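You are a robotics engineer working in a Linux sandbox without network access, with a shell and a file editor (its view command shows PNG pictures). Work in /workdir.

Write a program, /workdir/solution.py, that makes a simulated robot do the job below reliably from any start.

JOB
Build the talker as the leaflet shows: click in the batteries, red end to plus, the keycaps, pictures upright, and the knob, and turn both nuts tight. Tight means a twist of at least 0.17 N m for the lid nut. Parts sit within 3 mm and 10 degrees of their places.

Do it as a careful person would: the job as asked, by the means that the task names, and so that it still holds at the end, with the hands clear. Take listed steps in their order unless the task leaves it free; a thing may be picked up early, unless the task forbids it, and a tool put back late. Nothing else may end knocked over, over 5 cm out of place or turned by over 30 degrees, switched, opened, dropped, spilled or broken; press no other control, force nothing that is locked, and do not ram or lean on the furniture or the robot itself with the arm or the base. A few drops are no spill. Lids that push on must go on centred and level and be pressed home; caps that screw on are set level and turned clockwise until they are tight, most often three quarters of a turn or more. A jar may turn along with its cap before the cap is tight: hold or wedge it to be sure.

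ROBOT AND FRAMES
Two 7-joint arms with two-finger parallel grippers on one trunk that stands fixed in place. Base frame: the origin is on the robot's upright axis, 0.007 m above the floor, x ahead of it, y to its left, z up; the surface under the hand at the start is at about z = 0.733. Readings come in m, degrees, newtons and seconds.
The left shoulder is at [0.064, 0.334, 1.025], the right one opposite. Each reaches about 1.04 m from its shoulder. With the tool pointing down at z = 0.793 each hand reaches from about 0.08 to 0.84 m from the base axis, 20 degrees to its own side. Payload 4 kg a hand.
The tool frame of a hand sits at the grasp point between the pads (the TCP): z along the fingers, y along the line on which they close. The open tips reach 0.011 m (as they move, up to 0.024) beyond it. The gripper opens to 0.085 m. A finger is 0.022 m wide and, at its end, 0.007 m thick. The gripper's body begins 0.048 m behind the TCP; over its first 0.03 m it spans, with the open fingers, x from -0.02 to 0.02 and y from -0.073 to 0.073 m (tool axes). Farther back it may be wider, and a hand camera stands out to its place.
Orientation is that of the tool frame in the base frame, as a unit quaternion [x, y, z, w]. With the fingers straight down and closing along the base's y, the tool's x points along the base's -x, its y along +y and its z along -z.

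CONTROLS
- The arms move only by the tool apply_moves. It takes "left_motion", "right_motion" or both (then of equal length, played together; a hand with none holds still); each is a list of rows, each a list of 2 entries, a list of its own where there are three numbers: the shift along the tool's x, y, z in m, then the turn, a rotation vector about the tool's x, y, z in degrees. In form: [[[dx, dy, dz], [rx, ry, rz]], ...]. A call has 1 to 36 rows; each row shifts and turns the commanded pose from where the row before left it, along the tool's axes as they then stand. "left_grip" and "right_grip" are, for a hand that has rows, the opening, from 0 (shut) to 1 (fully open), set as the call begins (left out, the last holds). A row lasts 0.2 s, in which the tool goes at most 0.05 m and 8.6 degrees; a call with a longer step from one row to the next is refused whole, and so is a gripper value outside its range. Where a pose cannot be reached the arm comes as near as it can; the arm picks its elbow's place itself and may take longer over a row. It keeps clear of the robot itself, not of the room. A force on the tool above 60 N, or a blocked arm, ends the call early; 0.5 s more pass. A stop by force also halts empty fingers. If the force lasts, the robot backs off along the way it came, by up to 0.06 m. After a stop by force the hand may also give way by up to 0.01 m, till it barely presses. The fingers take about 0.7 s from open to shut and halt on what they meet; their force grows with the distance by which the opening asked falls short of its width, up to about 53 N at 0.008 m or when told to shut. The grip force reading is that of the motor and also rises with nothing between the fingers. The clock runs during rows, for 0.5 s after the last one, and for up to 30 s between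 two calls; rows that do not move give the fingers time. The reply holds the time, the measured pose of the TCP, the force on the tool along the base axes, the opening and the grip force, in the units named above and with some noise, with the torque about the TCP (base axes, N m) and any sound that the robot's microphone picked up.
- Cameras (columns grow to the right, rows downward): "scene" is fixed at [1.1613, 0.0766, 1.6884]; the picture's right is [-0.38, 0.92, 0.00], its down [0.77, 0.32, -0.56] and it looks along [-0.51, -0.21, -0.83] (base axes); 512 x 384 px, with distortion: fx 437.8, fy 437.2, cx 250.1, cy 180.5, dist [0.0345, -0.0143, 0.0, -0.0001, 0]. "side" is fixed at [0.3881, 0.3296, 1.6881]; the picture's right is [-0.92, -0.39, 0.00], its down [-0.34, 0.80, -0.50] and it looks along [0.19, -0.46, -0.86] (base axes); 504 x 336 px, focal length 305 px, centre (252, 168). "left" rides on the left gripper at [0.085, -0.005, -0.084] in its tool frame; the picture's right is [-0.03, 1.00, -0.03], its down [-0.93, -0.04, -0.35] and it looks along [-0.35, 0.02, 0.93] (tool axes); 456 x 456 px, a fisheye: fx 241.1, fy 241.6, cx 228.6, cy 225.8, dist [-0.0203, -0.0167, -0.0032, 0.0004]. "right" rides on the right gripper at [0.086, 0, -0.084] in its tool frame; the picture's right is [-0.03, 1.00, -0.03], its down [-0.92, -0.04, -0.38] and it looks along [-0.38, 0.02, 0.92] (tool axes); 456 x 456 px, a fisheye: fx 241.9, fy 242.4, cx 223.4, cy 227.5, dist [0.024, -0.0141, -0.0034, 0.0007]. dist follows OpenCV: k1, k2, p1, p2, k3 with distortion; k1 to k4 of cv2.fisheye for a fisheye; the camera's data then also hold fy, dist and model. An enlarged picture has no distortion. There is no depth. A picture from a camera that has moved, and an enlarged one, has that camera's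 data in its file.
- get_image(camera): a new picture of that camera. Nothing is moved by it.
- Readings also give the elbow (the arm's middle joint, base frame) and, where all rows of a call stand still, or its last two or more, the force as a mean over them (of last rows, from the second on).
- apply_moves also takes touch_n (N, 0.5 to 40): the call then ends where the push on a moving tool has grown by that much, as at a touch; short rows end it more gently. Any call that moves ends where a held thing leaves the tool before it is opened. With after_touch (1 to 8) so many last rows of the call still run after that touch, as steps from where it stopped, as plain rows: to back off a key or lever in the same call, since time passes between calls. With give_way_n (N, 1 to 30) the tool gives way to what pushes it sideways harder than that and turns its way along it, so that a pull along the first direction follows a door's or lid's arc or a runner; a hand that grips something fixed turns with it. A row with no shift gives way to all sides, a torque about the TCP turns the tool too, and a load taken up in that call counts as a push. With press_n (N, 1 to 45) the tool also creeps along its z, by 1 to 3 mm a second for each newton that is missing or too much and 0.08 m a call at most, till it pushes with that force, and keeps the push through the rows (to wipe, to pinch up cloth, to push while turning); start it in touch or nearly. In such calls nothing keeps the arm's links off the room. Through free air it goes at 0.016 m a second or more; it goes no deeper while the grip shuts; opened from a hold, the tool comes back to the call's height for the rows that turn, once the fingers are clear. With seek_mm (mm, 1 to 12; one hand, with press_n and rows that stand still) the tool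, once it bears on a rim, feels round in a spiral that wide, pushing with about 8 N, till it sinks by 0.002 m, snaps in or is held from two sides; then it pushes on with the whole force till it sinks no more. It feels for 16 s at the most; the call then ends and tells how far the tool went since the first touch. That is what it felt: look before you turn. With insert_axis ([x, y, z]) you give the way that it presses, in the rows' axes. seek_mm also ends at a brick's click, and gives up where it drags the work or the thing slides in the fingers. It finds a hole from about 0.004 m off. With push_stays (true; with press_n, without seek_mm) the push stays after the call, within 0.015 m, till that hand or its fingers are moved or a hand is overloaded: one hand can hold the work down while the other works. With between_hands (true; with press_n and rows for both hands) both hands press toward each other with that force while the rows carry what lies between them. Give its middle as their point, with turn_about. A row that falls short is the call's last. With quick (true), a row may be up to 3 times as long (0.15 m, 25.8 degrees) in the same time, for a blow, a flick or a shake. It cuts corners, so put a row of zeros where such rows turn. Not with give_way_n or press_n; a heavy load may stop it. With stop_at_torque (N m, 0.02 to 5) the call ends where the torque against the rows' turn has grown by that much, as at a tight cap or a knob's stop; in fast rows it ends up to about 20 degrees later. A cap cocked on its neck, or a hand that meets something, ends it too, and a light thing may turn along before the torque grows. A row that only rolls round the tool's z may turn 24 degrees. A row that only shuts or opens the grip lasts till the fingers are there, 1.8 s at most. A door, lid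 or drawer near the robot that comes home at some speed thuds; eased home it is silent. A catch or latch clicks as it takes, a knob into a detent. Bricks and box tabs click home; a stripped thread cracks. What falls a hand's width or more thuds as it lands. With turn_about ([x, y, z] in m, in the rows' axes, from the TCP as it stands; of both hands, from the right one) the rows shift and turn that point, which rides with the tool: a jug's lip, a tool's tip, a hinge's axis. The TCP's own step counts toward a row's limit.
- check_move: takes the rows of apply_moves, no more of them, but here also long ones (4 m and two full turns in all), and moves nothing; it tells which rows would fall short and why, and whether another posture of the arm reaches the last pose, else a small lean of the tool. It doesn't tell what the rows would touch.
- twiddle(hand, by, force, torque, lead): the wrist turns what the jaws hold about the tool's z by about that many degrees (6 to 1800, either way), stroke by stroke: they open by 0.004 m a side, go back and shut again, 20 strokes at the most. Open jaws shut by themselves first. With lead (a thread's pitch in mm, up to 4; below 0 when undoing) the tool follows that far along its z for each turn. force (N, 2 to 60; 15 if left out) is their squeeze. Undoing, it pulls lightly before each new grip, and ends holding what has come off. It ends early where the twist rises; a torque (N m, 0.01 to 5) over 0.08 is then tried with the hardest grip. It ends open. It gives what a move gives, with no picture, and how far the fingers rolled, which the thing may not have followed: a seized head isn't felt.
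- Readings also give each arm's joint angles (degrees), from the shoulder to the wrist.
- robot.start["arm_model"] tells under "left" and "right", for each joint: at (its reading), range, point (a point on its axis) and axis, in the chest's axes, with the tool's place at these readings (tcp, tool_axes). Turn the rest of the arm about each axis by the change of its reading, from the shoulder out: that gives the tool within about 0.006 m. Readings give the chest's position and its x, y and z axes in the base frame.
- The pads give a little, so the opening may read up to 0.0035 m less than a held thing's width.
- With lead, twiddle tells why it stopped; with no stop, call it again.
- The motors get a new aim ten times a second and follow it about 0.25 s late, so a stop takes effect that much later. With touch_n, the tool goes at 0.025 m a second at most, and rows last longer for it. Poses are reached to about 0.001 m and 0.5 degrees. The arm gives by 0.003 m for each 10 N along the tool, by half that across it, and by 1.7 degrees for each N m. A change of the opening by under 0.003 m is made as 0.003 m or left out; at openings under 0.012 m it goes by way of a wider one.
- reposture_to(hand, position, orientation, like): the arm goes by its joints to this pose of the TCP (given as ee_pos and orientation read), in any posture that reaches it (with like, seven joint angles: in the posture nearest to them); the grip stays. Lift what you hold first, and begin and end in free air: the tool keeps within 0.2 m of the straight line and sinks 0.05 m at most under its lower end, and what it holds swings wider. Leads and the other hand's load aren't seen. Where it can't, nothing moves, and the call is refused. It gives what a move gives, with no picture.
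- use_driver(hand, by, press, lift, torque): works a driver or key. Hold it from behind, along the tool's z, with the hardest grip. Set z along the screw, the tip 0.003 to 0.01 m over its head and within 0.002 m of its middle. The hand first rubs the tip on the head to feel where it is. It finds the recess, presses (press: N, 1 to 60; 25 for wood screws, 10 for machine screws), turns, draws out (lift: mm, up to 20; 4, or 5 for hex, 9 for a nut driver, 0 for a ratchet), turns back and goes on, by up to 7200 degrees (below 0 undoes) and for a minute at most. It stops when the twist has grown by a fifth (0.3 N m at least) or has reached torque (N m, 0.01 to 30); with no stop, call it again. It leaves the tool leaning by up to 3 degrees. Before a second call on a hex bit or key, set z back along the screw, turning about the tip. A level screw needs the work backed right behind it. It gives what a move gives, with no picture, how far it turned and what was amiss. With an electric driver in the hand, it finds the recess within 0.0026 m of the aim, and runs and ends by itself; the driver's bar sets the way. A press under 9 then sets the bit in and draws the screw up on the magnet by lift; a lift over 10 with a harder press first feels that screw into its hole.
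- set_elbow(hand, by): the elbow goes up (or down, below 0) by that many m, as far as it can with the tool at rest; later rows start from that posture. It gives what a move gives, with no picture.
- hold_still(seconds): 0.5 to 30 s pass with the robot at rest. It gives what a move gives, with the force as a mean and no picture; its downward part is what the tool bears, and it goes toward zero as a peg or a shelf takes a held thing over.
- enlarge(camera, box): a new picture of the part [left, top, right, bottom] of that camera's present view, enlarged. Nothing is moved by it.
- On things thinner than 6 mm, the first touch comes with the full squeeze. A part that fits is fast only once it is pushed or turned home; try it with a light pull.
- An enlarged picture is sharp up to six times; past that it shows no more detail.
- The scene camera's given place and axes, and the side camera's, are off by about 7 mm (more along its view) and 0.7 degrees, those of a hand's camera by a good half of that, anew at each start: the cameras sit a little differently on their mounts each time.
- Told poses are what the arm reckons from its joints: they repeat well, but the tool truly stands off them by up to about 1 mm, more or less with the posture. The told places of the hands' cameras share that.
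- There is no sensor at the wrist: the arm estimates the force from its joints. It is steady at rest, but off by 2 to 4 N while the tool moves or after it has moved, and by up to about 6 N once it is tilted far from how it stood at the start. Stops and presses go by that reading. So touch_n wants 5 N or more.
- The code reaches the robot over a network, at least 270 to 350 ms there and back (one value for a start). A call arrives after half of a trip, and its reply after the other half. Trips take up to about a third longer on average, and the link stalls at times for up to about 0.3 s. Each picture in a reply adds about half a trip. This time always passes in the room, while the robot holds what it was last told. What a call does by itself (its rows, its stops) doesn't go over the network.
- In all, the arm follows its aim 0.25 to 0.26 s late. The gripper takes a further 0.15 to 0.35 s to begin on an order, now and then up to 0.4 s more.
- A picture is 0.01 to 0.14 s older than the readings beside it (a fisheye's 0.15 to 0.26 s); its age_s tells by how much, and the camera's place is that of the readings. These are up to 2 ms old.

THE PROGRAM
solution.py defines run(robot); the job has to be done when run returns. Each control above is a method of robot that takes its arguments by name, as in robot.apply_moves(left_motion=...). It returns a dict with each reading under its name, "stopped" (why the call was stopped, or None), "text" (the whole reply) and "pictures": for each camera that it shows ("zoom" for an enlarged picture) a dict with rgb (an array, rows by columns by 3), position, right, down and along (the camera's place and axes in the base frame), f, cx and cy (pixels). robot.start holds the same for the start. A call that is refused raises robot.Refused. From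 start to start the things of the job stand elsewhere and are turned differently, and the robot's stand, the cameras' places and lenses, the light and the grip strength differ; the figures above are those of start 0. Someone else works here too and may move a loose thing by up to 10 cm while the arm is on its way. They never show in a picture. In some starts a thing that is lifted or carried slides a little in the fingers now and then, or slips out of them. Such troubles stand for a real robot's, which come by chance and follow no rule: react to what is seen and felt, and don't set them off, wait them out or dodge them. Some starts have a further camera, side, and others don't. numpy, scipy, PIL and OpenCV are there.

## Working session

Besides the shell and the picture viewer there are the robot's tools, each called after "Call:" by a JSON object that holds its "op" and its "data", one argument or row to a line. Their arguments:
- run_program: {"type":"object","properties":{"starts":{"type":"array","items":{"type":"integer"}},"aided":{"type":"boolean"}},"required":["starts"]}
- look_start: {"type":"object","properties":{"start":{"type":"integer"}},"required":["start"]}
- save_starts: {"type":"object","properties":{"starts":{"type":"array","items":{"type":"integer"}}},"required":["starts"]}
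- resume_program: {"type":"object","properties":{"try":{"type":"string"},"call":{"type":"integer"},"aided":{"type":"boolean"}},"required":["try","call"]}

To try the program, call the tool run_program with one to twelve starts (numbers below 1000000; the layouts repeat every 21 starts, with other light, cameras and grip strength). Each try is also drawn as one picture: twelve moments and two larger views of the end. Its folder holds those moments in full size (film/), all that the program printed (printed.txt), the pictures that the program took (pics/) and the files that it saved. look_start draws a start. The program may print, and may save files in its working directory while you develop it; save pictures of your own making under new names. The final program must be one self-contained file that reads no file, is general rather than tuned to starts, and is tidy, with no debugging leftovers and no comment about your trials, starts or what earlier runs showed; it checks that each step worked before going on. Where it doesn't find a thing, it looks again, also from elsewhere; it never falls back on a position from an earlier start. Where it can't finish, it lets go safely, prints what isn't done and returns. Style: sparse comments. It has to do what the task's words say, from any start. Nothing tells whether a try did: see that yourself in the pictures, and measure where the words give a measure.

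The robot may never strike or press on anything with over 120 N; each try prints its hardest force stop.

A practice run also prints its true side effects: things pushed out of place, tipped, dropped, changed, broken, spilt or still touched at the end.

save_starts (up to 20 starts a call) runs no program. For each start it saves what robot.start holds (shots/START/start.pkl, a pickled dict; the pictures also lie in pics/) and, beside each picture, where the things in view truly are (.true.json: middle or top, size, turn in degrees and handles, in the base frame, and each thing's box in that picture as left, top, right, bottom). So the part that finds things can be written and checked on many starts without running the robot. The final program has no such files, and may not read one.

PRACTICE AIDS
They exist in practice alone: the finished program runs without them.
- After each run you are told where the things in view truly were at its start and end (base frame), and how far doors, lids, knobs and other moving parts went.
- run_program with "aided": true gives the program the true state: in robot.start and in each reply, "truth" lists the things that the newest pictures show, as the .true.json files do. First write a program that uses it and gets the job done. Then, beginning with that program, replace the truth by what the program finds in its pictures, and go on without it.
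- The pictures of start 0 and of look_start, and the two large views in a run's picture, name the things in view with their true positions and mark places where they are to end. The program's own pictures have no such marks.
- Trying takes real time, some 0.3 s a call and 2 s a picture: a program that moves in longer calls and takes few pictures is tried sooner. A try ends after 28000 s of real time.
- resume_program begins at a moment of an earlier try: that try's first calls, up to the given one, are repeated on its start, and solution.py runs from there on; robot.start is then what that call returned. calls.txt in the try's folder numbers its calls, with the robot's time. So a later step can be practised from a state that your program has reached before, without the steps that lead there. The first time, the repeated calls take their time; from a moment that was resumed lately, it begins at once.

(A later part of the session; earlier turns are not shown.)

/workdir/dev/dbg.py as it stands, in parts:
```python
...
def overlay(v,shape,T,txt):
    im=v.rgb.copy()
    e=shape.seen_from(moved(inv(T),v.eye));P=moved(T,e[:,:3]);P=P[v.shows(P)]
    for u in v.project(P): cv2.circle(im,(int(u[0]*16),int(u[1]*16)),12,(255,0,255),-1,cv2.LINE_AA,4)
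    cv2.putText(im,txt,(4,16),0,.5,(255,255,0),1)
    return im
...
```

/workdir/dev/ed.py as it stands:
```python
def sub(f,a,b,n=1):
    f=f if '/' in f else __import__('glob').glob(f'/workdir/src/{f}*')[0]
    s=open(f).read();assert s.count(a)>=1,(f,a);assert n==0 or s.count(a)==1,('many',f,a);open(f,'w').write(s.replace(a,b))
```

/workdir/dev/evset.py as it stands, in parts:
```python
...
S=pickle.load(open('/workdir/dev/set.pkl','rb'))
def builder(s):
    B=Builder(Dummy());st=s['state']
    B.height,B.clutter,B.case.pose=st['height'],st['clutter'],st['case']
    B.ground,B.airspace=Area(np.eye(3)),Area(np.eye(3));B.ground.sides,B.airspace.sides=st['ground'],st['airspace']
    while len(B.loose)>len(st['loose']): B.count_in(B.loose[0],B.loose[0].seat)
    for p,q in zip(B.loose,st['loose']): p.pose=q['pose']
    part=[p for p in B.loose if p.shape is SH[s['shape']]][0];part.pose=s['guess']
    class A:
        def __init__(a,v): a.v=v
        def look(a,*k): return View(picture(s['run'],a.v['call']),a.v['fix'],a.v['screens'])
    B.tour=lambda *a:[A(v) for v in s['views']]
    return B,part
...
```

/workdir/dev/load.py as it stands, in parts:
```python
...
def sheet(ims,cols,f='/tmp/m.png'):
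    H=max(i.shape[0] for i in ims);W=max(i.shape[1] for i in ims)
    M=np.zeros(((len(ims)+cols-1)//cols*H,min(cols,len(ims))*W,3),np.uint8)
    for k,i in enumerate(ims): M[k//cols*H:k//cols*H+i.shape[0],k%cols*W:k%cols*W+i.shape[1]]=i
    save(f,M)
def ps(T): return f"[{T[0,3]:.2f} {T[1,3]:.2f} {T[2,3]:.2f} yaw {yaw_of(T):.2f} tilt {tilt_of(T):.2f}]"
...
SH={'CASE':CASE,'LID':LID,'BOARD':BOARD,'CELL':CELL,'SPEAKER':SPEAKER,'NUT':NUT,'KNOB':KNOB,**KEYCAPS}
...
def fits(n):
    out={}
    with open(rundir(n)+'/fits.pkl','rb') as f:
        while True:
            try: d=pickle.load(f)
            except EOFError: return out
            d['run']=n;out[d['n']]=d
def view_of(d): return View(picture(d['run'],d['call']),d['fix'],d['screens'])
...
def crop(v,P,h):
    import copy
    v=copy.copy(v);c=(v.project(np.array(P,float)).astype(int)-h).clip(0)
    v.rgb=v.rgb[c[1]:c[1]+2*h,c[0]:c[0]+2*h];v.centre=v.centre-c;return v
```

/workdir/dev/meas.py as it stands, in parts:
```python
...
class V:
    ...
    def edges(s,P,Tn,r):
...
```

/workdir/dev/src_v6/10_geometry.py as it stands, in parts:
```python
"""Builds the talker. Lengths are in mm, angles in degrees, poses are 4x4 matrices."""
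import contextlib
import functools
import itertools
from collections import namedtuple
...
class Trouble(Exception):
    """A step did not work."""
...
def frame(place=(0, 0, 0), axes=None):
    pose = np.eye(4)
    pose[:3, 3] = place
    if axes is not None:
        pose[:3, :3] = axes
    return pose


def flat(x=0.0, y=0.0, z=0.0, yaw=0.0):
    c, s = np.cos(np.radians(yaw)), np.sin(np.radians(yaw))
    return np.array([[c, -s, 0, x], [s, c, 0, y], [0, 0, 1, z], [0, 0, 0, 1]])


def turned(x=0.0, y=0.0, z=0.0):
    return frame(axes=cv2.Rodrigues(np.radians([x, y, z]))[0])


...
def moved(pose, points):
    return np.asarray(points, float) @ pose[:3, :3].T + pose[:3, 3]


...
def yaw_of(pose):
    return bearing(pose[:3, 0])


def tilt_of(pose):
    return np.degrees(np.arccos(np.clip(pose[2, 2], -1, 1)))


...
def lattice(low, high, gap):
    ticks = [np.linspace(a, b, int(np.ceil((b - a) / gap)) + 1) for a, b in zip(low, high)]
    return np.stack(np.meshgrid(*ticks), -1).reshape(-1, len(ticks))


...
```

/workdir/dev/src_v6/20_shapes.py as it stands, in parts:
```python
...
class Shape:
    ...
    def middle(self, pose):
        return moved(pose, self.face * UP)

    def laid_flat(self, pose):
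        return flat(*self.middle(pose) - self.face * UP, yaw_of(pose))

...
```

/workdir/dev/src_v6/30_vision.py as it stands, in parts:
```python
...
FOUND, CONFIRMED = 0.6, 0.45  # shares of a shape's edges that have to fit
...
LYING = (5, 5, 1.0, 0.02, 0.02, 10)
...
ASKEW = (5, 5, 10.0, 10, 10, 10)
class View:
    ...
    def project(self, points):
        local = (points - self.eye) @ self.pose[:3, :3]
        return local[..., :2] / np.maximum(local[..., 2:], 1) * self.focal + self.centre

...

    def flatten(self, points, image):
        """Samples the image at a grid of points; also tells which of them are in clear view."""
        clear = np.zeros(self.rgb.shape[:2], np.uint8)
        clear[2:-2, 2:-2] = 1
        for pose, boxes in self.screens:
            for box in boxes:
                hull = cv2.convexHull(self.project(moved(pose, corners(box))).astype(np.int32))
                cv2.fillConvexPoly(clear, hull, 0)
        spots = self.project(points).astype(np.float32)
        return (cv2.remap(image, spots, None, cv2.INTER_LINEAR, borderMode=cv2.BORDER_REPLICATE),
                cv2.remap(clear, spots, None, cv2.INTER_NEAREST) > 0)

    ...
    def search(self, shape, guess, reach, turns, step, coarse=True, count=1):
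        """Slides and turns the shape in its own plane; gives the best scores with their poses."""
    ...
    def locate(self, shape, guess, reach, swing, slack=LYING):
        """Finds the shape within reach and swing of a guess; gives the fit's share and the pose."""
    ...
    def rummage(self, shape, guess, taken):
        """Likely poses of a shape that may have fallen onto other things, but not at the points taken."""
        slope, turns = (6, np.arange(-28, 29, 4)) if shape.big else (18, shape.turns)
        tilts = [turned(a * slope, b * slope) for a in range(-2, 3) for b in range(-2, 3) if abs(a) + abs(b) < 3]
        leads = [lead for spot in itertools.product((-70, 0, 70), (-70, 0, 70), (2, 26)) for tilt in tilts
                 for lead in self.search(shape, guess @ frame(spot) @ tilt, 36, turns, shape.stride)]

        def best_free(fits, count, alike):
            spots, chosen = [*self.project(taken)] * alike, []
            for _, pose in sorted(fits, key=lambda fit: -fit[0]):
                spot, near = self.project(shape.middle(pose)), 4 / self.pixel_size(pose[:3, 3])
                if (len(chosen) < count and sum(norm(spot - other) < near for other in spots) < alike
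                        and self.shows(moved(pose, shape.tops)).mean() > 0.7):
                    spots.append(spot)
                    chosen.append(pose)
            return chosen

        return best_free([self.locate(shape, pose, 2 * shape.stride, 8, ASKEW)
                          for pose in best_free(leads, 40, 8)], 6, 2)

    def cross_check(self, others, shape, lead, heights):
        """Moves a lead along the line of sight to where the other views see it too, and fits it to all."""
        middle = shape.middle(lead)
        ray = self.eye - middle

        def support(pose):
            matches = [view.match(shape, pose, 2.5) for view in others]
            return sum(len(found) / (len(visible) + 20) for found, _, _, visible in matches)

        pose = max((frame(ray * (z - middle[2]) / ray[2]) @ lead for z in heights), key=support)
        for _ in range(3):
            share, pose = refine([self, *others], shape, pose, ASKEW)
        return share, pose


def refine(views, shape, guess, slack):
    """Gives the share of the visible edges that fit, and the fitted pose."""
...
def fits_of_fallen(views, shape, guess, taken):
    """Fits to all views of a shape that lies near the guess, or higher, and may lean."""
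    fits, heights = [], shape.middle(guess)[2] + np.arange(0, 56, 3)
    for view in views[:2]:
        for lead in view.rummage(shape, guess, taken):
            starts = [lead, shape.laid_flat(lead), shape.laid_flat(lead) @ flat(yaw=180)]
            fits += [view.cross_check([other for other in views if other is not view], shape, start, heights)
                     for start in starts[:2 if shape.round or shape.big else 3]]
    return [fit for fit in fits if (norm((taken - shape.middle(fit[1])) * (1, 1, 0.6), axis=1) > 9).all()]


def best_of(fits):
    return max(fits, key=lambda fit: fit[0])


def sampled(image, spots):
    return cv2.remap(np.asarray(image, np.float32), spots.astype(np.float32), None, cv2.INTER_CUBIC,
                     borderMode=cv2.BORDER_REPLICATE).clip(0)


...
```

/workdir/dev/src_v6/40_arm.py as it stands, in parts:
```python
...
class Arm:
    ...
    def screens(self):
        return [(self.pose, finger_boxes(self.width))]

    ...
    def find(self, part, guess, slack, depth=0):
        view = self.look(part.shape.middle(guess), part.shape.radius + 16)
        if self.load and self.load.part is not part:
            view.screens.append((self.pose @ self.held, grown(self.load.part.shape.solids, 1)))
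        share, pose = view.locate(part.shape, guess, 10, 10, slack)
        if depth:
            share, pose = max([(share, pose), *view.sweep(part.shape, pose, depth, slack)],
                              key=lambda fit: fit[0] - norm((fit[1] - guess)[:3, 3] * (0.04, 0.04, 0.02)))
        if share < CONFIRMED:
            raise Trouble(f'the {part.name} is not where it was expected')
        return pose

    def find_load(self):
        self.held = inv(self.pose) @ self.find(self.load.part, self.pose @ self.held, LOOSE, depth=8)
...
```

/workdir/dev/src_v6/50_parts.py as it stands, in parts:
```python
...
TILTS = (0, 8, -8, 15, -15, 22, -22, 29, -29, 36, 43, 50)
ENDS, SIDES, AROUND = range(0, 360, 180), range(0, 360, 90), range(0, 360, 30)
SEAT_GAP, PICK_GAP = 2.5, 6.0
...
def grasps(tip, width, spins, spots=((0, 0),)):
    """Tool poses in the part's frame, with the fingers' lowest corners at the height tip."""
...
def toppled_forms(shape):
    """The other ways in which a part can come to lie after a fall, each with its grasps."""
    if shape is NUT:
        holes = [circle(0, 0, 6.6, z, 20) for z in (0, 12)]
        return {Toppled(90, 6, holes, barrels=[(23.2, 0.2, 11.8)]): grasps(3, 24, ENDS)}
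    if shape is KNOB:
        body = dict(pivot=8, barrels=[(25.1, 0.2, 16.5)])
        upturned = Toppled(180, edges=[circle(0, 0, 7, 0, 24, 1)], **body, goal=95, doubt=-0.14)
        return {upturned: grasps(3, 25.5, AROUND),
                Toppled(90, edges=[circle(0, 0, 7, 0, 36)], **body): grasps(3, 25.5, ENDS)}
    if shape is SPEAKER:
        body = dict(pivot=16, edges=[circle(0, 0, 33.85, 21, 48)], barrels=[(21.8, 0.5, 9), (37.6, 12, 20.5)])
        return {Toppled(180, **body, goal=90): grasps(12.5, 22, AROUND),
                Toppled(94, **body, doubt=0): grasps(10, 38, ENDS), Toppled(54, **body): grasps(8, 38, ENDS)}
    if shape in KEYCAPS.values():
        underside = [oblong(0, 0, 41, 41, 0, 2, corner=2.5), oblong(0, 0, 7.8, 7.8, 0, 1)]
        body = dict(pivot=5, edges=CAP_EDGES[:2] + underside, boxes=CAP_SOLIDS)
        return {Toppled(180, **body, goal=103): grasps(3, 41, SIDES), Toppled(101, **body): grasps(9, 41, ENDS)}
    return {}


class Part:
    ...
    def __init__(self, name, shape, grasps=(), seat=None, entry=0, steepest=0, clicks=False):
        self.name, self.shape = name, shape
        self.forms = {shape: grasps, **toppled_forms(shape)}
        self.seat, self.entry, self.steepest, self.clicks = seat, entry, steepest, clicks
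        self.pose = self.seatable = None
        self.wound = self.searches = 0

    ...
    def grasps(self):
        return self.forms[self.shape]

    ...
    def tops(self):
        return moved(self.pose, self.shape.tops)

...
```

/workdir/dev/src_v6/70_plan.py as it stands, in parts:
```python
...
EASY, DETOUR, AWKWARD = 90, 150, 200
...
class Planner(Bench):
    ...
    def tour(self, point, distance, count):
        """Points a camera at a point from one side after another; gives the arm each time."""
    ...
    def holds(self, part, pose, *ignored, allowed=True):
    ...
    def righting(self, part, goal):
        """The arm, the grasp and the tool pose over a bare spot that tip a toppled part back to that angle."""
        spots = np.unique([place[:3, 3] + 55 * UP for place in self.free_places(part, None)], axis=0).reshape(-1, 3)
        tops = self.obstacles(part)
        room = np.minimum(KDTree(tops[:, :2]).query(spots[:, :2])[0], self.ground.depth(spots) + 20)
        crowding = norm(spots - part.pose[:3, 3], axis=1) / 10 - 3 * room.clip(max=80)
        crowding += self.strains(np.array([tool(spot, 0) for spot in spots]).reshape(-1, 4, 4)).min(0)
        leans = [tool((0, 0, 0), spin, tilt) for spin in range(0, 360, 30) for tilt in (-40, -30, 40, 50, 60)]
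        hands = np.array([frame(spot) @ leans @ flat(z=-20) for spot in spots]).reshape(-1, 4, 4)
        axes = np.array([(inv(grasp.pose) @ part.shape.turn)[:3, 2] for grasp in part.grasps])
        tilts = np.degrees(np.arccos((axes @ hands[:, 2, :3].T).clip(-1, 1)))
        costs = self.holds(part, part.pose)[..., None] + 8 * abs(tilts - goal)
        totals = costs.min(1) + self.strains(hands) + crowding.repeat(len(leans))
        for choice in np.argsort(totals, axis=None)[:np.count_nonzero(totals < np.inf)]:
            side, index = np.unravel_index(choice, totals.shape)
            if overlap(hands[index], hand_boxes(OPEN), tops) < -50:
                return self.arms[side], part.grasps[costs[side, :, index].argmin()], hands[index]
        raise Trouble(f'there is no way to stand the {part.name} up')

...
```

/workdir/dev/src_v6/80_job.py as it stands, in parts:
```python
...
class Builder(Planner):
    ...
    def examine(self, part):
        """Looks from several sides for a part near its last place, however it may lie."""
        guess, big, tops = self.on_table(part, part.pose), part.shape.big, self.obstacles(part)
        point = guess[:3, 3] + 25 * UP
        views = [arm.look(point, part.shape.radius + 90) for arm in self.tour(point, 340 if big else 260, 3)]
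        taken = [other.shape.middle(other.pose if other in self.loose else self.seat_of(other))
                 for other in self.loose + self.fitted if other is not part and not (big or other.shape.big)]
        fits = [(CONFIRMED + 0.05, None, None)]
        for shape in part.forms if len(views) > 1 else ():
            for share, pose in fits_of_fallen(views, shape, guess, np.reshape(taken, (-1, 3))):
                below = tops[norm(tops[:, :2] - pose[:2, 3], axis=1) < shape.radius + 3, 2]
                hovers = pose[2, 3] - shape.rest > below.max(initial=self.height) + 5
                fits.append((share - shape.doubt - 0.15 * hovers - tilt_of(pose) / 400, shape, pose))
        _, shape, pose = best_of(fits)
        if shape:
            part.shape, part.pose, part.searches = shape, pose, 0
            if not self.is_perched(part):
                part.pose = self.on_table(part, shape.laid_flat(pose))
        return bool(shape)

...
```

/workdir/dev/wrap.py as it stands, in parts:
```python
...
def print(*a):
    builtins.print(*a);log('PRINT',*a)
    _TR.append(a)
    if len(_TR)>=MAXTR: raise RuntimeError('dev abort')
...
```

View /tmp/m.png

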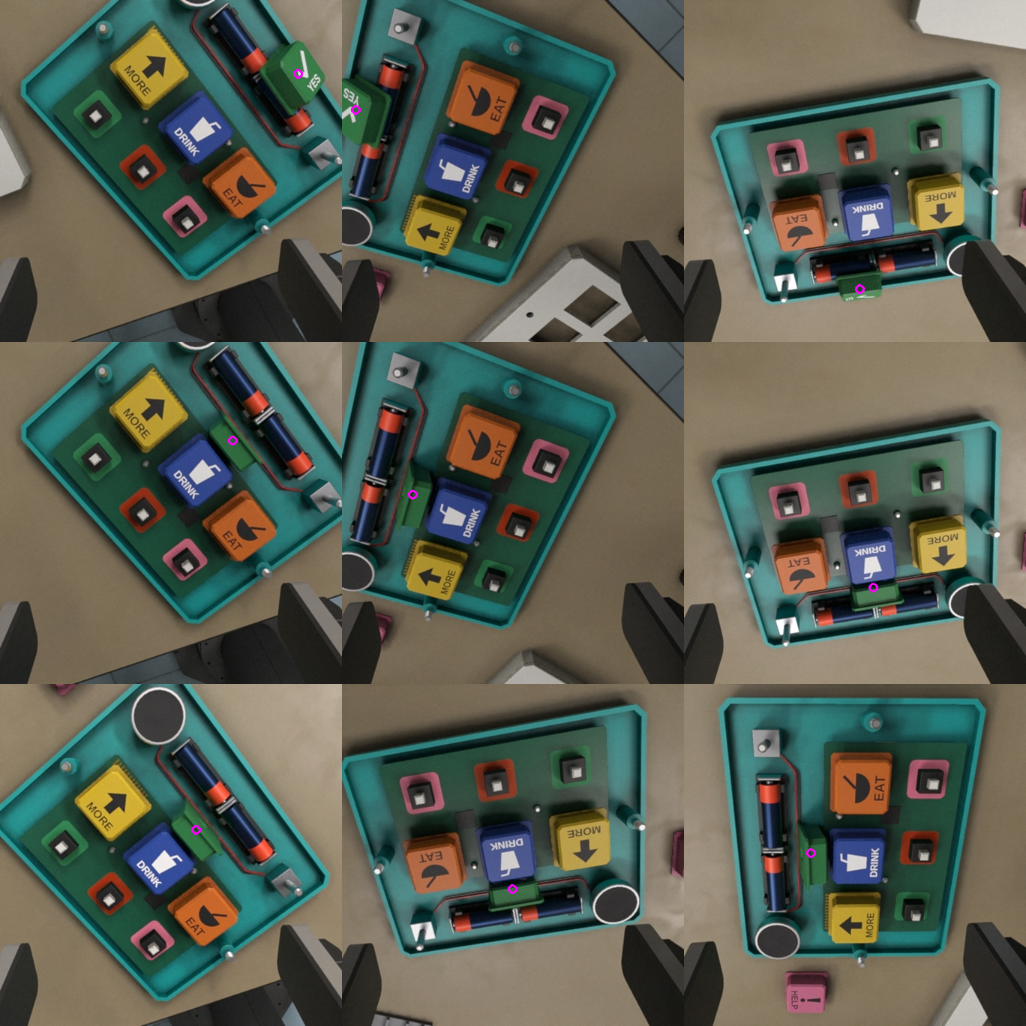

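```bash
cd /workdir; cat > /tmp/c.py <<'E'
import sys;sys.path.insert(0,'/workdir/dev')
from evset import *
ims=[]
for i in (40,41,42,77):
    s=S[i];B,part=builder(s);t=s['truth'][0];sh=list(part.forms)[-1]
    for occ in (0,1):
        V=[a.look() for a in B.tour()]
        if occ:
            for v in V: v.screens.append((B.case.pose,B.case.shape.solids))
        F=[]
        for yaw in np.arange(0,360,90)+t[1]:
          for d in itertools.product((-1,1),(-1,1),(0,)):
            T=flat(*t[0]+d,yaw)@frame(-sh.bounds.mean(0))
            for _ in range(3): q,T=refine(V,sh,T,ASKEW)
            F.append((q,T))
        q,T=best_of(F);print(i,occ,round(q,2),ps(T),[round(refine([v],sh,T,(.01,)*6)[0],2) for v in V],'coarse',[round(v.search(sh,T,2,[0],sh.stride)[0][0],2) for v in V] if not occ else '')
    if i in(41,77): ims+=[overlay(crop(v,t[0],55),sh,T,3,f'{q:.2f}') for v in V]
sheet(ims,3)
E
python3 /tmp/c.py
```

```text
40 0 0.69 [670.79 -25.91 753.46 yaw 106.58 tilt 0.55] [np.float64(0.87), np.float64(0.62), np.float64(0.51)] coarse [0.18, 0.12, 0.07]
40 1 0.74 [671.80 -25.60 753.50 yaw 106.94 tilt 2.10] [np.float64(0.85), np.float64(0.66), np.float64(0.73)] coarse 
41 0 0.64 [670.69 -25.56 753.39 yaw 107.26 tilt 1.11] [np.float64(0.74), np.float64(0.48), np.float64(0.67)] coarse [0.1, 0.13, 0.11]
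41 1 0.71 [670.85 -25.56 753.37 yaw 107.31 tilt 0.88] [np.float64(0.72), np.float64(0.74), np.float64(0.68)] coarse 
42 0 0.7 [670.90 -27.08 753.42 yaw 106.37 tilt 0.36] [np.float64(0.57), np.float64(0.84), np.float64(0.69)] coarse [0.09, 0.15, 0.21]
42 1 0.7 [670.94 -27.04 753.46 yaw 106.37 tilt 0.26] [np.float64(0.56), np.float64(0.84), np.float64(0.68)] coarse 
77 0 0.5 [660.85 126.54 731.47 yaw 160.11 tilt 4.14] [np.float64(0.67), np.float64(0.32), np.float64(0.55)] coarse [0.33, 0.17, 0.29]
77 1 0.55 [660.84 126.51 731.51 yaw 160.11 tilt 4.22] [np.float64(0.66), np.float64(0.44), np.float64(0.55)] coarse 
```

View /tmp/m.png

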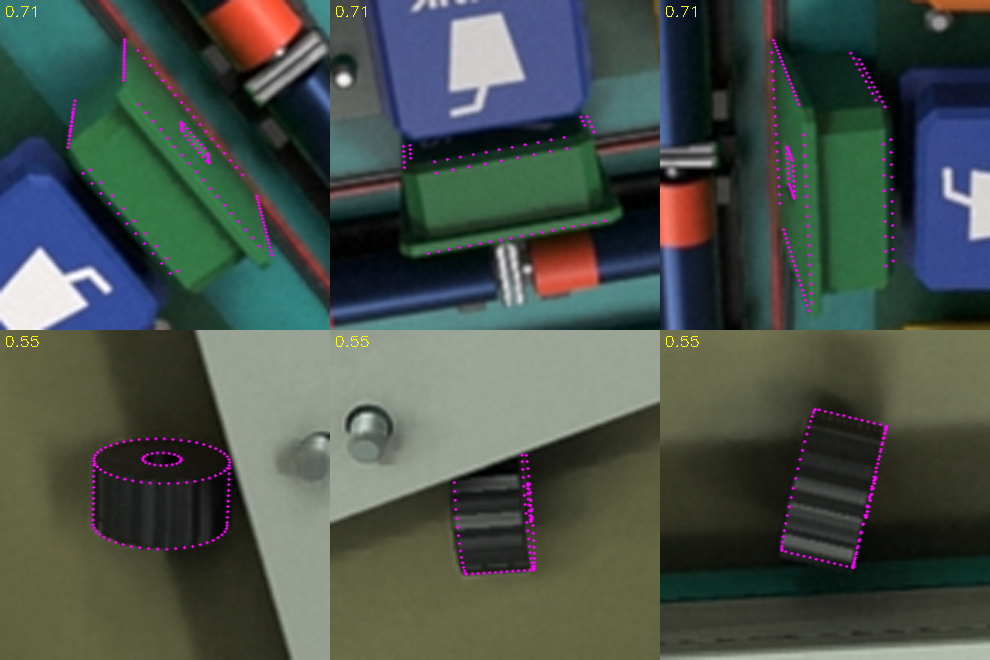

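```bash
cd /workdir; cat > /tmp/d.py <<'E'
import sys;sys.path.insert(0,'/workdir/dev')
from evset import *
for s in S:
    F=[f for k,f in fits(s['run']).items() if k<s['n'] and f['shape']==s['shape'] and f['q']>.45 and tuple(f['slack'])==LYING]
    s['colour']=None
    if F:
        v=view_of(F[-1]);s['colour']=np.median(sampled(v.image,v.project(moved(F[-1]['T'],[SH[s['shape']].tops]))),(0,1))
pickle.dump(S,open('/workdir/dev/set.pkl','wb'))
ims=[]
for i in (41,77,8,15,35):
    s=S[i];B,part=builder(s);c=s['colour'];print(i,c,end=' ')
    for a in B.tour():
        v=a.look();print(sampled(v.image,v.project(np.array([[s['truth'][0][0]]])))[0,0].round(),end=' ')
        r=np.log(v.image/c);L=np.exp(-(r.std(2)/.06)**2-(r.mean(2)/.5)**2)
        ims+=[cv2.resize(v.rgb,None,fx=.5,fy=.5),cv2.resize(np.dstack([255*L]*3).astype(np.uint8),None,fx=.5,fy=.5)]
    print()
sheet(ims,6)
E
python3 /tmp/d.py
```

```text
41 [125.29 167.35 134.36] [102. 145. 114.] [138. 176. 146.] [114. 154. 124.] 
77 [ 99.95 102.85 100.38] [108. 111. 109.] [105. 108. 106.] [112. 116. 112.] 
8 [117.59 125.46 169.08] [219. 213. 204.] [216. 210. 201.] [111. 118. 164.] 
15 [145.98 142.56 138.44] [174. 171. 166.] [150. 147. 144.] [159. 156. 153.] 
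35 [211.52 191.53 109.76] [143. 134. 116.] [239. 217. 120.] [191. 175. 139.] 
```

View /tmp/m.png

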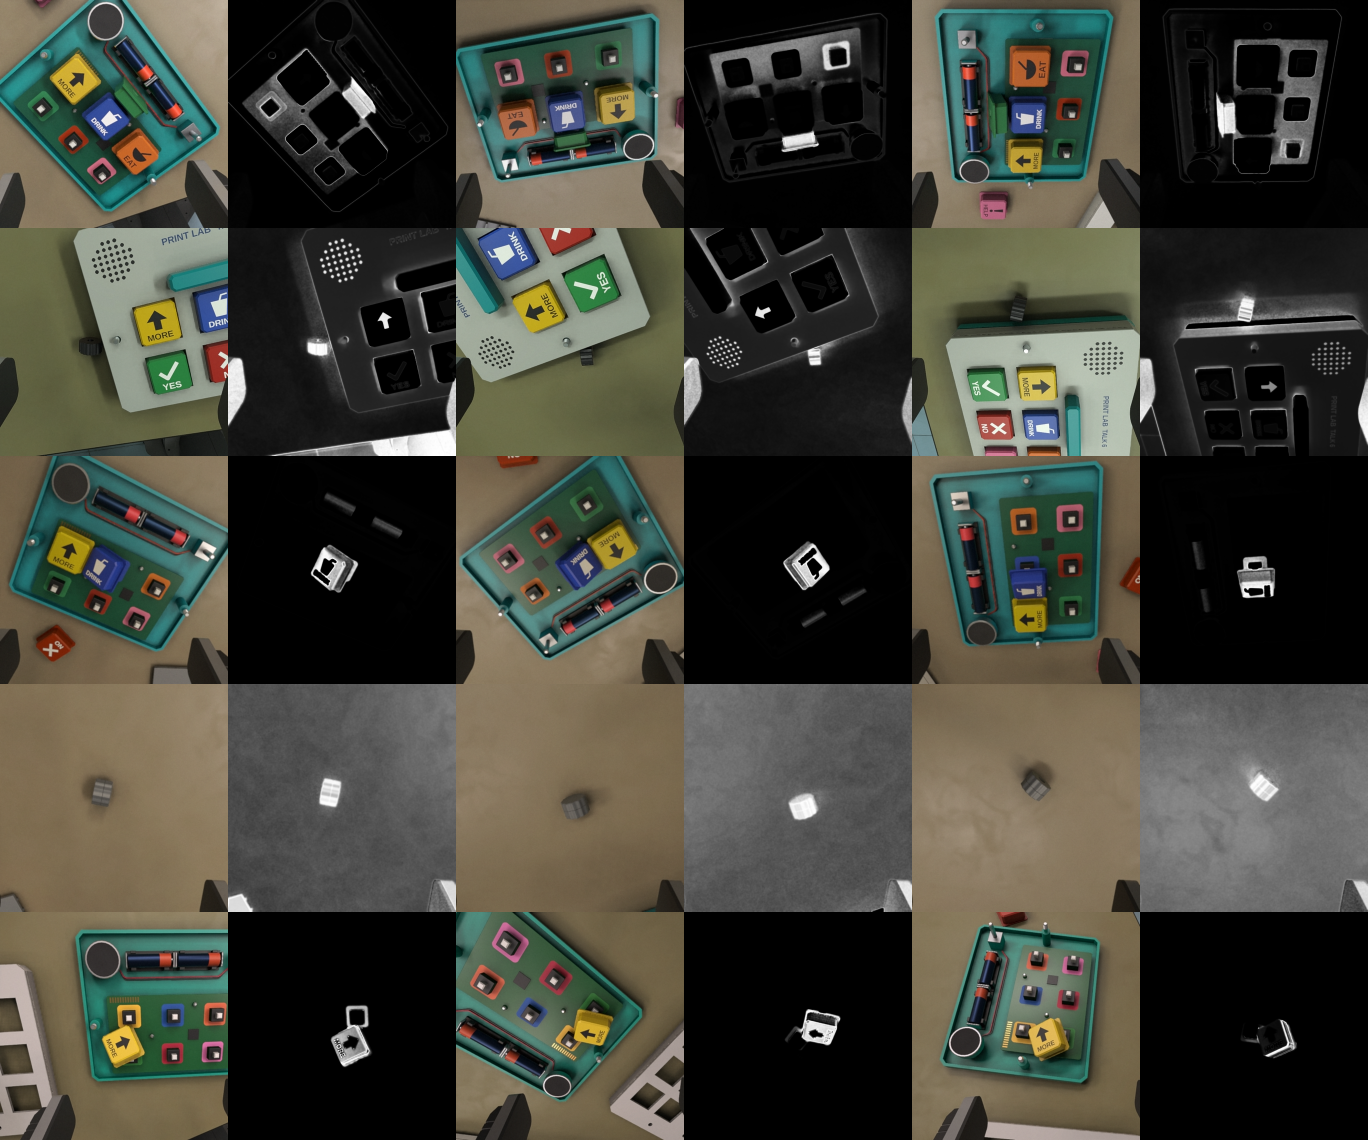

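```bash
cd /workdir; cat > /tmp/e.py <<'E'
import sys,copy;sys.path.insert(0,'/workdir/dev')
from evset import *
def tinted(v,c):
    r=np.log(v.image/c);L=np.exp(-(r.std(2)/.06)**2-(r.mean(2)/.5)**2)
    w=copy.copy(v);w.image=np.dstack([AMP*L]*3).astype(np.float32);w.blurred=functools.cache(lambda ratio: cv2.GaussianBlur(w.image, (0, 0), ratio / 2));return w
def one(a):
    global AMP
    i,AMP=a
    s=S[i];B,part=builder(s);t=s['truth'][0];sh=list(part.forms)[-1];V=[a.look() for a in B.tour()];out=f'{i} {AMP}'
    for v in V:
        out+='\n   '
        for lead in tinted(v,s['colour']).rummage(sh,s['guess'],s['taken']):
            F=[v.cross_check([o for o in V if o is not v],sh,st,sh.middle(s['guess'])[2]+np.arange(0,56,3)) for st in (lead,sh.laid_flat(lead),sh.laid_flat(lead)@flat(yaw=180))]
            q,T=best_of(F);out+=f"px{norm(v.project(sh.middle(lead))-v.project(t[0])):.0f} t{tilt_of(lead):.0f}>{q:.2f} e{norm(moved(T,sh.bounds.mean(0))-t[0]):.0f} y{yaw_of(T):.0f} t{tilt_of(T):.0f} | "
    return out
with Pool(2) as p:
    for r in p.imap(one,itertools.product((40,41,77),(12,))): print(r,flush=True)
E
OMP_NUM_THREADS=1 OPENBLAS_NUM_THREADS=1 python3 /tmp/e.py
```

```text
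40 12
   px5 t2>0.65 e4 y107 t1 | px6 t19>0.65 e4 y107 t1 | px12 t26>0.41 e20 y-76 t26 | px4 t40>0.55 e1 y102 t1 | px22 t19>0.48 e26 y-77 t22 | px25 t36>0.43 e17 y114 t44 | 
   px173 t20>0.37 e103 y-78 t21 | px173 t20>0.34 e104 y-71 t20 | px173 t11>0.28 e92 y-74 t1 | px173 t20>0.30 e92 y-75 t3 | px173 t19>0.28 e101 y-79 t28 | px190 t33>0.44 e109 y107 t33 | 
   px200 t37>0.43 e126 y-74 t3 | px188 t20>0.27 e124 y105 t2 | px196 t36>0.32 e123 y-71 t12 | px188 t36>0.26 e117 y-71 t12 | px195 t37>0.38 e127 y101 t25 | px192 t20>0.44 e119 y-74 t3 | 
41 12
   px24 t18>0.44 e37 y-73 t11 | px23 t36>0.41 e32 y-77 t40 | px32 t21>0.41 e38 y-75 t24 | px80 t19>0.28 e46 y15 t2 | px9 t9>0.55 e7 y106 t9 | px69 t10>0.35 e40 y17 t3 | 
   px193 t24>0.27 e107 y-77 t24 | px190 t24>0.20 e110 y105 t2 | px12 t29>0.40 e18 y107 t3 | px208 t26>0.40 e115 y-72 t23 | px203 t26>0.39 e110 y-79 t30 | px201 t19>0.00 e111 y-75 t19 | 
   px220 t18>0.39 e117 y-162 t12 | px154 t26>0.35 e83 y11 t25 | px28 t21>0.43 e22 y-72 t16 | px28 t15>0.46 e21 y-72 t17 | px201 t4>0.36 e109 y-165 t4 | px158 t26>0.39 e85 y19 t29 | 
77 12
   px144 t23>0.28 e72 y177 t23 | px251 t19>0.27 e122 y-2 t5 | px237 t10>0.35 e115 y-92 t10 | px236 t10>0.31 e115 y91 t3 | px115 t14>0.00 e61 y-92 t14 | px83 t14>0.00 e59 y-92 t14 | 
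   px222 t25>0.36 e113 y-91 t24 | px120 t16>0.30 e70 y-0 t15 | px6 t41>0.30 e3 y-93 t4 | px170 t2>0.35 e92 y-2 t2 | px167 t2>0.35 e91 y178 t11 | px237 t22>0.41 e122 y-2 t23 | 
   px46 t30>0.30 e29 y-92 t29 | px94 t39>0.24 e45 y-88 t6 | px144 t16>0.32 e74 y178 t14 | px89 t26>0.28 e42 y-92 t25 | px98 t34>0.31 e47 y-92 t33 | px3 t19>0.52 e2 y-20 t4 | 
```

```bash
cd /workdir; cat > /tmp/e.py <<'E'
import sys,copy;sys.path.insert(0,'/workdir/dev')
from evset import *
def likeness(v,c):
    r=np.log(v.image/c);return np.exp(-(r.std(2)/.06)**2-(r.mean(2)/.5)**2).astype(np.float32)
def by_colour(views,shape,guess,colour):
    offsets=np.moveaxis(np.mgrid[-140:141:2,-140:141:2,-4:80:2],0,-1)
    space=(guess[:3,3]+offsets).reshape(len(offsets),-1,3)
    votes=np.prod([np.where(*v.flatten(space,likeness(v,colour))[::-1],0.3) for v in views],0).reshape(offsets.shape[:3])
    dense=ndimage.gaussian_filter(votes,2.5)
    peak=np.array(np.unravel_index(dense.argmax(),dense.shape))
    cells=peak+lattice((-3,-3,-6),(3,3,6),1)
    middle=shape.bounds.mean(0);body=0.45*(shape.edges[::3,:3]-middle)
    leads=[]
    for tilt in [turned(a * 18, b * 18) for a in range(-2, 3) for b in range(-2, 3) if abs(a) + abs(b) < 3]:
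        for turn in shape.turns:
            R=tilt@flat(yaw=turn)
            cover=ndimage.map_coordinates(votes,(cells[:,None]+moved(R,body)).T,order=0).mean(0)
            leads.append((cover.max(),frame(space[0,0]+2*cells[cover.argmax()])@R@frame(-middle)))
    leads.sort(key=lambda l:-l[0]);F=[]
    for c,T in leads[:30]:
        for _ in range(3): q,T=refine(views,shape,T,ASKEW)
        F.append((q,T))
    return F,space[0,0]+2*peak
def one(i):
    s=S[i];B,part=builder(s);t=s['truth'][0];V=[a.look() for a in B.tour()];out=f"{i} {s['shape']} {t[2]}"
    for sh in part.forms:
        t0=time.time();F,pk=by_colour(V,sh,s['guess'],s['colour']);k=np.argmax([f[0] for f in F]);q,T=F[k]
        out+=f" | #{k} {q:.2f} n{sum(f[0]>q-.05 for f in F)} e{norm(moved(T,sh.bounds.mean(0))-t[0]):.0f} y{yaw_of(T):.0f} t{tilt_of(T):.0f} {time.time()-t0:.0f}s"
    return out+f' pk {(pk-t[0]).round()}'
with Pool(2) as p:
    for r in p.imap(one,(40,41,42,77,78,0,8,9,13,15,35,6,44)): print(r,flush=True)
E
OMP_NUM_THREADS=1 OPENBLAS_NUM_THREADS=1 python3 /tmp/e.py
```

```text
40 yes 101 | #19 0.18 n19 e12 y146 t1 2s | #6 0.24 n11 e15 y25 t24 1s | #2 0.66 n1 e4 y107 t0 2s pk [-1.  3. 14.]
41 yes 101 | #25 0.20 n17 e5 y-24 t36 2s | #8 0.29 n6 e2 y31 t37 1s | #2 0.64 n1 e1 y107 t1 2s pk [4. 0. 8.]
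42 yes 101 | #28 0.20 n7 e6 y-175 t36 2s | #10 0.31 n1 e16 y16 t40 1s | #0 0.52 n1 e10 y107 t2 2s pk [ 4.  4. 10.]
77 NUT 90 | #0 0.30 n4 e4 y-0 t32 1s | #14 0.33 n9 e5 y74 t32 2s pk [1. 1. 3.]
78 NUT 90 | #0 0.00 n13 e81 y0 t36 0s | #0 0.00 n30 e83 y62 t18 1s pk [ 17. -71.  27.]
0 yes 38 | #10 0.22 n4 e13 y-161 t38 2s | #9 0.35 n8 e8 y17 t20 1s | #16 0.43 n2 e6 y103 t34 2s pk [-3.  6.  0.]
8 drink 34 | #1 0.28 n7 e8 y-107 t3 2s | #0 0.33 n7 e1 y76 t28 1s | #18 0.23 n5 e13 y78 t37 1s pk [ 0. -7. 10.]
9 no 22 | #0 0.00 n30 e182 y9 t18 1s | #0 0.00 n30 e182 y78 t25 0s | #0 0.00 n30 e182 y-74 t25 1s pk [ -96. -164.  -19.]
13 KNOB 180 | #11 0.71 n12 e1 y5 t2 1s | #0 0.65 n4 e1 y12 t1 1s | #19 0.34 n6 e1 y-101 t21 2s pk [-2.  3.  5.]
15 KNOB 90 | #12 0.30 n9 e5 y-1 t14 1s | #1 0.29 n6 e4 y-2 t43 1s | #2 0.68 n1 e1 y-119 t16 2s pk [-3.  1.  5.]
35 more 28 | #2 0.23 n2 e22 y5 t43 2s | #17 0.35 n2 e18 y-3 t6 1s | #0 0.26 n6 e26 y-81 t27 2s pk [  7.   8. -29.]
6 SPEAKER 94 | #1 0.27 n1 e9 y-1 t33 0s | #3 0.31 n3 e7 y1 t14 1s | #25 0.64 n5 e1 y-122 t32 3s | #13 0.28 n3 e3 y-104 t27 3s pk [-4.  4.  7.]
44 yes 101 | #0 0.00 n30 e19 y83 t36 1s | #0 0.00 n30 e30 y75 t36 0s | #0 0.00 n30 e30 y180 t18 1s pk [-12.  -4.  10.]
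```

```bash
cd /workdir; cat > /tmp/e.py <<'E'
import sys,copy;sys.path.insert(0,'/workdir/dev')
from evset import *
def likeness(v,c):
    r=np.log(v.image/c);return np.exp(-(r.std(2)/.06)**2-(r.mean(2)/.5)**2).astype(np.float32)
def tinted(v,c,mix):
    w=copy.copy(v);w.image=(np.dstack([30*likeness(v,c)]*3) if mix==1 else np.dstack([v.image,100*likeness(v,c)])).astype(np.float32);w.blurred=functools.cache(lambda ratio: cv2.GaussianBlur(w.image, (0, 0), ratio / 2));return w
def peak_of(views,guess,colour):
    offsets=np.moveaxis(np.mgrid[-140:141:2,-140:141:2,-4:80:2],0,-1)
    space=(guess[:3,3]+offsets).reshape(len(offsets),-1,3)
    votes=np.prod([np.where(*v.flatten(space,likeness(v,colour))[::-1],0.3) for v in views],0).reshape(offsets.shape[:3])
    return space.reshape(-1,3)[ndimage.gaussian_filter(votes,2.5).argmax()]
TI=[turned(a * 18, b * 18) for a in range(-2, 3) for b in range(-2, 3) if abs(a) + abs(b) < 3]
def one(a):
    i,k=a
    s=S[i];B,part=builder(s);t=s['truth'][0];V=[a.look() for a in B.tour()];out=f"{i} {s['shape']} {t[2]}"
    sh=list(part.forms)[k];pk=peak_of(V,s['guess'],s['colour'])
    for mix in (0,1,2):
      out+='\n  ';t0=time.time()
      for v in V:
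        w=tinted(v,s['colour'],mix) if mix else v
        F=[]
        for tilt in TI:
          for half in (0,180):
            lead=w.search(sh,frame(pk)@tilt@flat(z=-sh.face),10,np.arange(half,half+180,9),sh.stride)[0][1]
            lead=w.locate(sh,lead,2*sh.stride,8,ASKEW)[1]
            F.append(v.cross_check([o for o in V if o is not v],sh,lead,pk[2]+np.arange(-21,10,3)))
        q,T=max(F,key=lambda f:f[0]-tilt_of(f[1])/400)
        out+=f" | {q:.2f} n{sum(f[0]>q-.05 for f in F)} e{norm(moved(T,sh.bounds.mean(0))-t[0]):.0f} y{yaw_of(T):.0f} t{tilt_of(T):.0f}"
      out+=f' {time.time()-t0:.0f}s'
    return out
with Pool(2) as p:
    for r in p.imap(one,((40,2),(41,2),(42,2),(77,1),(0,0),(8,0))): print(r,flush=True)
E
OMP_NUM_THREADS=1 OPENBLAS_NUM_THREADS=1 python3 /tmp/e.py
```

```text
40 yes 101
   | 0.46 n4 e12 y120 t2 | 0.49 n1 e1 y105 t6 | 0.53 n1 e22 y106 t3 12s
   | 0.54 n1 e4 y-75 t19 | 0.65 n1 e4 y107 t1 | 0.56 n1 e4 y106 t1 12s
   | 0.49 n2 e4 y-73 t20 | 0.55 n2 e1 y105 t2 | 0.52 n3 e22 y106 t3 11s
41 yes 101
   | 0.43 n7 e3 y106 t14 | 0.64 n1 e1 y107 t1 | 0.43 n4 e18 y-75 t15 11s
   | 0.57 n2 e4 y107 t2 | 0.43 n9 e13 y107 t1 | 0.64 n1 e1 y107 t1 12s
   | 0.57 n1 e4 y107 t2 | 0.64 n1 e1 y107 t1 | 0.46 n4 e6 y107 t19 12s
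42 yes 101
   | 0.66 n1 e0 y106 t5 | 0.52 n1 e10 y107 t2 | 0.48 n1 e24 y106 t5 10s
   | 0.63 n2 e2 y105 t2 | 0.69 n2 e1 y107 t2 | 0.69 n2 e1 y107 t2 11s
   | 0.61 n3 e3 y106 t4 | 0.67 n1 e4 y106 t1 | 0.69 n1 e2 y107 t2 10s
77 NUT 90
   | 0.53 n11 e2 y-20 t11 | 0.34 n21 e5 y88 t4 | 0.51 n4 e2 y-20 t21 10s
   | 0.51 n10 e2 y160 t3 | 0.52 n2 e2 y160 t1 | 0.50 n14 e2 y160 t6 10s
   | 0.50 n13 e2 y160 t0 | 0.48 n1 e1 y163 t25 | 0.51 n10 e2 y160 t1 10s
0 yes 38
   | 0.64 n2 e2 y-75 t37 | 0.63 n1 e2 y-75 t38 | 0.26 n19 e21 y145 t1 11s
   | 0.20 n12 e7 y-81 t14 | 0.16 n25 e24 y145 t5 | 0.24 n11 e21 y146 t2 12s
   | 0.50 n3 e2 y-78 t33 | 0.64 n1 e2 y-75 t38 | 0.26 n16 e22 y144 t4 13s
8 drink 34
   | 0.78 n2 e1 y-114 t33 | 0.79 n3 e1 y-114 t33 | 0.78 n1 e1 y-114 t33 12s
   | 0.22 n25 e11 y-120 t7 | 0.25 n14 e10 y67 t18 | 0.34 n7 e13 y-112 t13 12s
   | 0.78 n2 e1 y-114 t33 | 0.78 n3 e1 y-114 t33 | 0.78 n1 e1 y-114 t33 13s
```

```bash
cd /workdir; diff -r src dev/src_v6 && echo "src = v6"; cmp solution.py runs/088_start116/solution.py && echo "solution.py = tested build"; ps aux | grep python | head; grep -n "\.image\|grain\|blurred" src/*.py | cut -c1-170
```

```text
src = v6
solution.py = tested build
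agent    19750  0.0  0.0   4320  2608 ?        S    05:58   0:00 grep python
src/30_vision.py:21:        self.image = cv2.GaussianBlur(16 * np.sqrt(self.rgb + np.float32(10)), (0, 0), 0.9)
src/30_vision.py:22:        self.blurred = functools.cache(lambda ratio: cv2.GaussianBlur(self.image, (0, 0), ratio / 2))
src/30_vision.py:23:        self.grain = np.median(norm(np.diff(self.image[::4], axis=1), axis=2))
src/30_vision.py:60:        image = self.blurred(round(ratio)) if ratio > 1.5 else self.image
src/30_vision.py:114:        lanes = [sampled(self.image, probes + side * along[:, None]) for side in (-1.5, 0, 1.5)]
src/30_vision.py:119:        least = max(1.5, 2.5 * self.grain)
src/30_vision.py:133:            return (sampled(self.image, self.project(moved(pose, pads))).mean(1) * PAD_HUES).sum() > 0
src/30_vision.py:137:        end, middle, tail, beside = sampled(self.image, self.project(moved(pose, points))) @ (1, -1, 0)
src/60_bench.py:159:            patch, clear = view.flatten(places, view.image)
```

```bash
cd /workdir/dev; python3 - <<'E'
from ed import sub
sub('10','import contextlib\n','import contextlib\nimport copy\n')
sub('30','''    def flatten(self, points, image):
''','''    def colour_of(self, shape, pose):
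        return np.median(sampled(self.image, self.project(moved(pose, [shape.tops]))), (0, 1))

    def tinted(self, colour):
        """This view with a fourth channel: how like that colour each pixel is, from 0 to 100."""
        view, ratio = copy.copy(self), np.log(self.image / colour)
        view.image = np.dstack([self.image, 100 * np.exp(-(ratio.std(2) / 0.06) ** 2 - (2 * ratio.mean(2)) ** 2)])
        view.blurred = blurrer(view.image)
        return view

    def flatten(self, points, image):
''')
sub('30','''functools.cache(lambda ratio: cv2.GaussianBlur(self.image, (0, 0), ratio / 2))''','blurrer(self.image)')
sub('30','''        tilts = [turned(a * slope, b * slope) for a in range(-2, 3) for b in range(-2, 3) if abs(a) + abs(b) < 3]
        leads = [lead for spot in itertools.product((-70, 0, 70), (-70, 0, 70), (2, 26)) for tilt in tilts
''','''        leads = [lead for spot in itertools.product((-70, 0, 70), (-70, 0, 70), (2, 26)) for tilt in tilts_of(slope)
''')
sub('30','''    def cross_check(self, others, shape, lead, heights):
        """Moves a lead along the line of sight to where the other views see it too, and fits it to all."""
        middle = shape.middle(lead)
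''','''    def cross_check(self, views, shape, lead, heights):
        """Moves a lead along the line of sight to where the other views see it too, and fits it to all."""
        middle, others = shape.middle(lead), [view for view in views if view is not self]
''')
sub('30','''            fits += [view.cross_check([other for other in views if other is not view], shape, start, heights)
                     for start in starts[:2 if shape.round or shape.big else 3]]
    return [fit for fit in fits if (norm((taken - shape.middle(fit[1])) * (1, 1, 0.6), axis=1) > 9).all()]

''','''            fits += [view.cross_check(views, shape, start, heights)
                     for start in starts[:2 if shape.round or shape.big else 3]]
    return fits


def fits_by_colour(views, shape, guess, taken, colour):
    """Fits to the spot near the guess where all views show that colour, with a bonus for covering it."""
    scouts = [view.tinted(colour) for view in views]

    def likeness(points):
        patches = [scout.flatten(points, scout.image[..., 3] / 100) for scout in scouts]
        return np.array([np.where(clear, patch, 0.3) for patch, clear in patches])

    space = guess[:3, 3] + np.mgrid[-140:141:2, -140:141:2, -4:80:2].T
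    votes = np.array([likeness(layer).prod(0) * (gap_to(taken, layer) > 15) for layer in space])
    blobs = ndimage.gaussian_filter(votes, 2.5) - ndimage.gaussian_filter(votes, (2.5, 12, 12))
    spot = space.reshape(-1, 3)[blobs.argmax()]
    halves = np.array_split(shape.turns, 1 if shape.round else 2)
    for (view, scout), tilt, turns in itertools.product(zip(views, scouts), tilts_of(18), halves):
        lead = scout.search(shape, frame(spot) @ tilt @ flat(z=-shape.face), 10, turns, shape.stride)[0][1]
        lead = scout.locate(shape, lead, 2 * shape.stride, 8, ASKEW)[1]
        share, pose = view.cross_check(views, shape, lead, spot[2] + np.arange(-21, 16, 3))
        body = 0.8 * shape.edges[:, :3] + 0.2 * shape.bounds.mean(0)
        yield share + 0.25 * (likeness(moved(pose, [body])).mean() - 0.4), pose


def gap_to(taken, points):
    return norm((points[..., None, :] - taken) * (1, 1, 0.6), axis=-1).min(-1, initial=np.inf)


def tilts_of(slope):
    return [turned(a * slope, b * slope) for a in range(-2, 3) for b in range(-2, 3) if abs(a) + abs(b) < 3]

''')
sub('30','''def sampled(image, spots):
''','''def blurrer(image):
    return functools.cache(lambda ratio: cv2.GaussianBlur(image, (0, 0), ratio / 2))


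def sampled(image, spots):
''')
sub('40','''            raise Trouble(f'the {part.name} is not where it was expected')
        return pose
''','''            raise Trouble(f'the {part.name} is not where it was expected')
        part.colour = view.colour_of(part.shape, pose)
        return pose
''')
sub('50','self.pose = self.seatable = None','self.pose = self.colour = self.seatable = None')
sub('50','''ENDS, SIDES, AROUND = range(0, 360, 180), range(0, 360, 90), range(0, 360, 30)''','''ENDS, FACES, SIDES, AROUND = (0, 180), (90, 270), range(0, 360, 90), range(0, 360, 30)''')
sub('50','''barrels=[(23.2, 0.2, 11.8)]): grasps(3, 24, ENDS)}''','''barrels=[(23.2, 0.2, 11.8)]): grasps(3, 24, ENDS) + grasps(6, 12, FACES)}''')
sub('50','''**body): grasps(3, 25.5, ENDS)}''','''**body): grasps(3, 25.5, ENDS) + grasps(6, 17, FACES)}''')
sub('70','''        costs = self.holds(part, part.pose)[..., None] + 8 * abs(tilts - goal)
''','''        holds = self.holds(part, part.pose)[..., None]
        costs = np.where(holds > AWKWARD, 4 * holds, holds) + 8 * abs(tilts - goal)
''')
sub('70','''        """The arm, the grasp and the tool pose over a bare spot that tip a toppled part back to that angle."""''',
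'''        """The arm, the grasp and the tool pose over a bare spot that tip a toppled part back to that angle.
        Where no grasp for that is free, the part is only brought there."""''')
sub('80','''        fits = [(CONFIRMED + 0.05, None, None)]
        for shape in part.forms if len(views) > 1 else ():
            for share, pose in fits_of_fallen(views, shape, guess, np.reshape(taken, (-1, 3))):
                below = tops[norm(tops[:, :2] - pose[:2, 3], axis=1) < shape.radius + 3, 2]
                hovers = pose[2, 3] - shape.rest > below.max(initial=self.height) + 5
                fits.append((share - shape.doubt - 0.15 * hovers - tilt_of(pose) / 400, shape, pose))
        _, shape, pose = best_of(fits)
''','''        fits, taken = [(CONFIRMED + 0.05, None, None)], np.reshape(taken, (-1, 3))

        def weigh(finder, *clues):
            for shape in part.forms if len(views) > 1 else ():
                for share, pose in finder(views, shape, guess, taken, *clues):
                    below = tops[norm(tops[:, :2] - pose[:2, 3], axis=1) < shape.radius + 3, 2]
                    hovers = pose[2, 3] - shape.rest > below.max(initial=self.height) + 5
                    if gap_to(taken, shape.middle(pose)) > 9:
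                        fits.append((share - shape.doubt - 0.15 * hovers - tilt_of(pose) / 400, shape, pose))

        weigh(fits_of_fallen)
        if best_of(fits)[0] < FOUND and len(part.forms) > 1 and part.colour is not None:
            weigh(fits_by_colour, part.colour)
        _, shape, pose = best_of(fits)
''')
sub('/workdir/dev/evset.py',"part.pose=s['guess']\n","part.pose=s['guess'];part.colour=s['colour']\n")
E
cd ..; awk 'length>118{print FILENAME": "FNR": "length}' src/*; OMP_NUM_THREADS=1 OPENBLAS_NUM_THREADS=1 timeout 570 python3 dev/evset.py 77 78 79 0 40 41 42 44 45
```

```text
77 089/108 NUT n27 t90>90 ok 0.55/0.33 39s | 78 089/108 NUT n126 t90>-1 miss 0.00/0.39 34s | 79 089/108 NUT n356 t0>-1 miss 0.00/0.22 33s
0 050/1 yes n116 t38>-1 miss 0.45/0.44 112s | 40 051/1 yes n71 t101>103 ok 0.54/0.52 111s | 41 051/1 yes n29 t101>100 ok 0.66/0.57 105s
42 051/1 yes n59 t101>100 ok 0.74/0.41 104s | 44 051/1 yes n174 t101>-1 miss -0.07/0.45 82s | 45 051/1 yes n238 t101>-1 miss 0.00/0.44 80s
```

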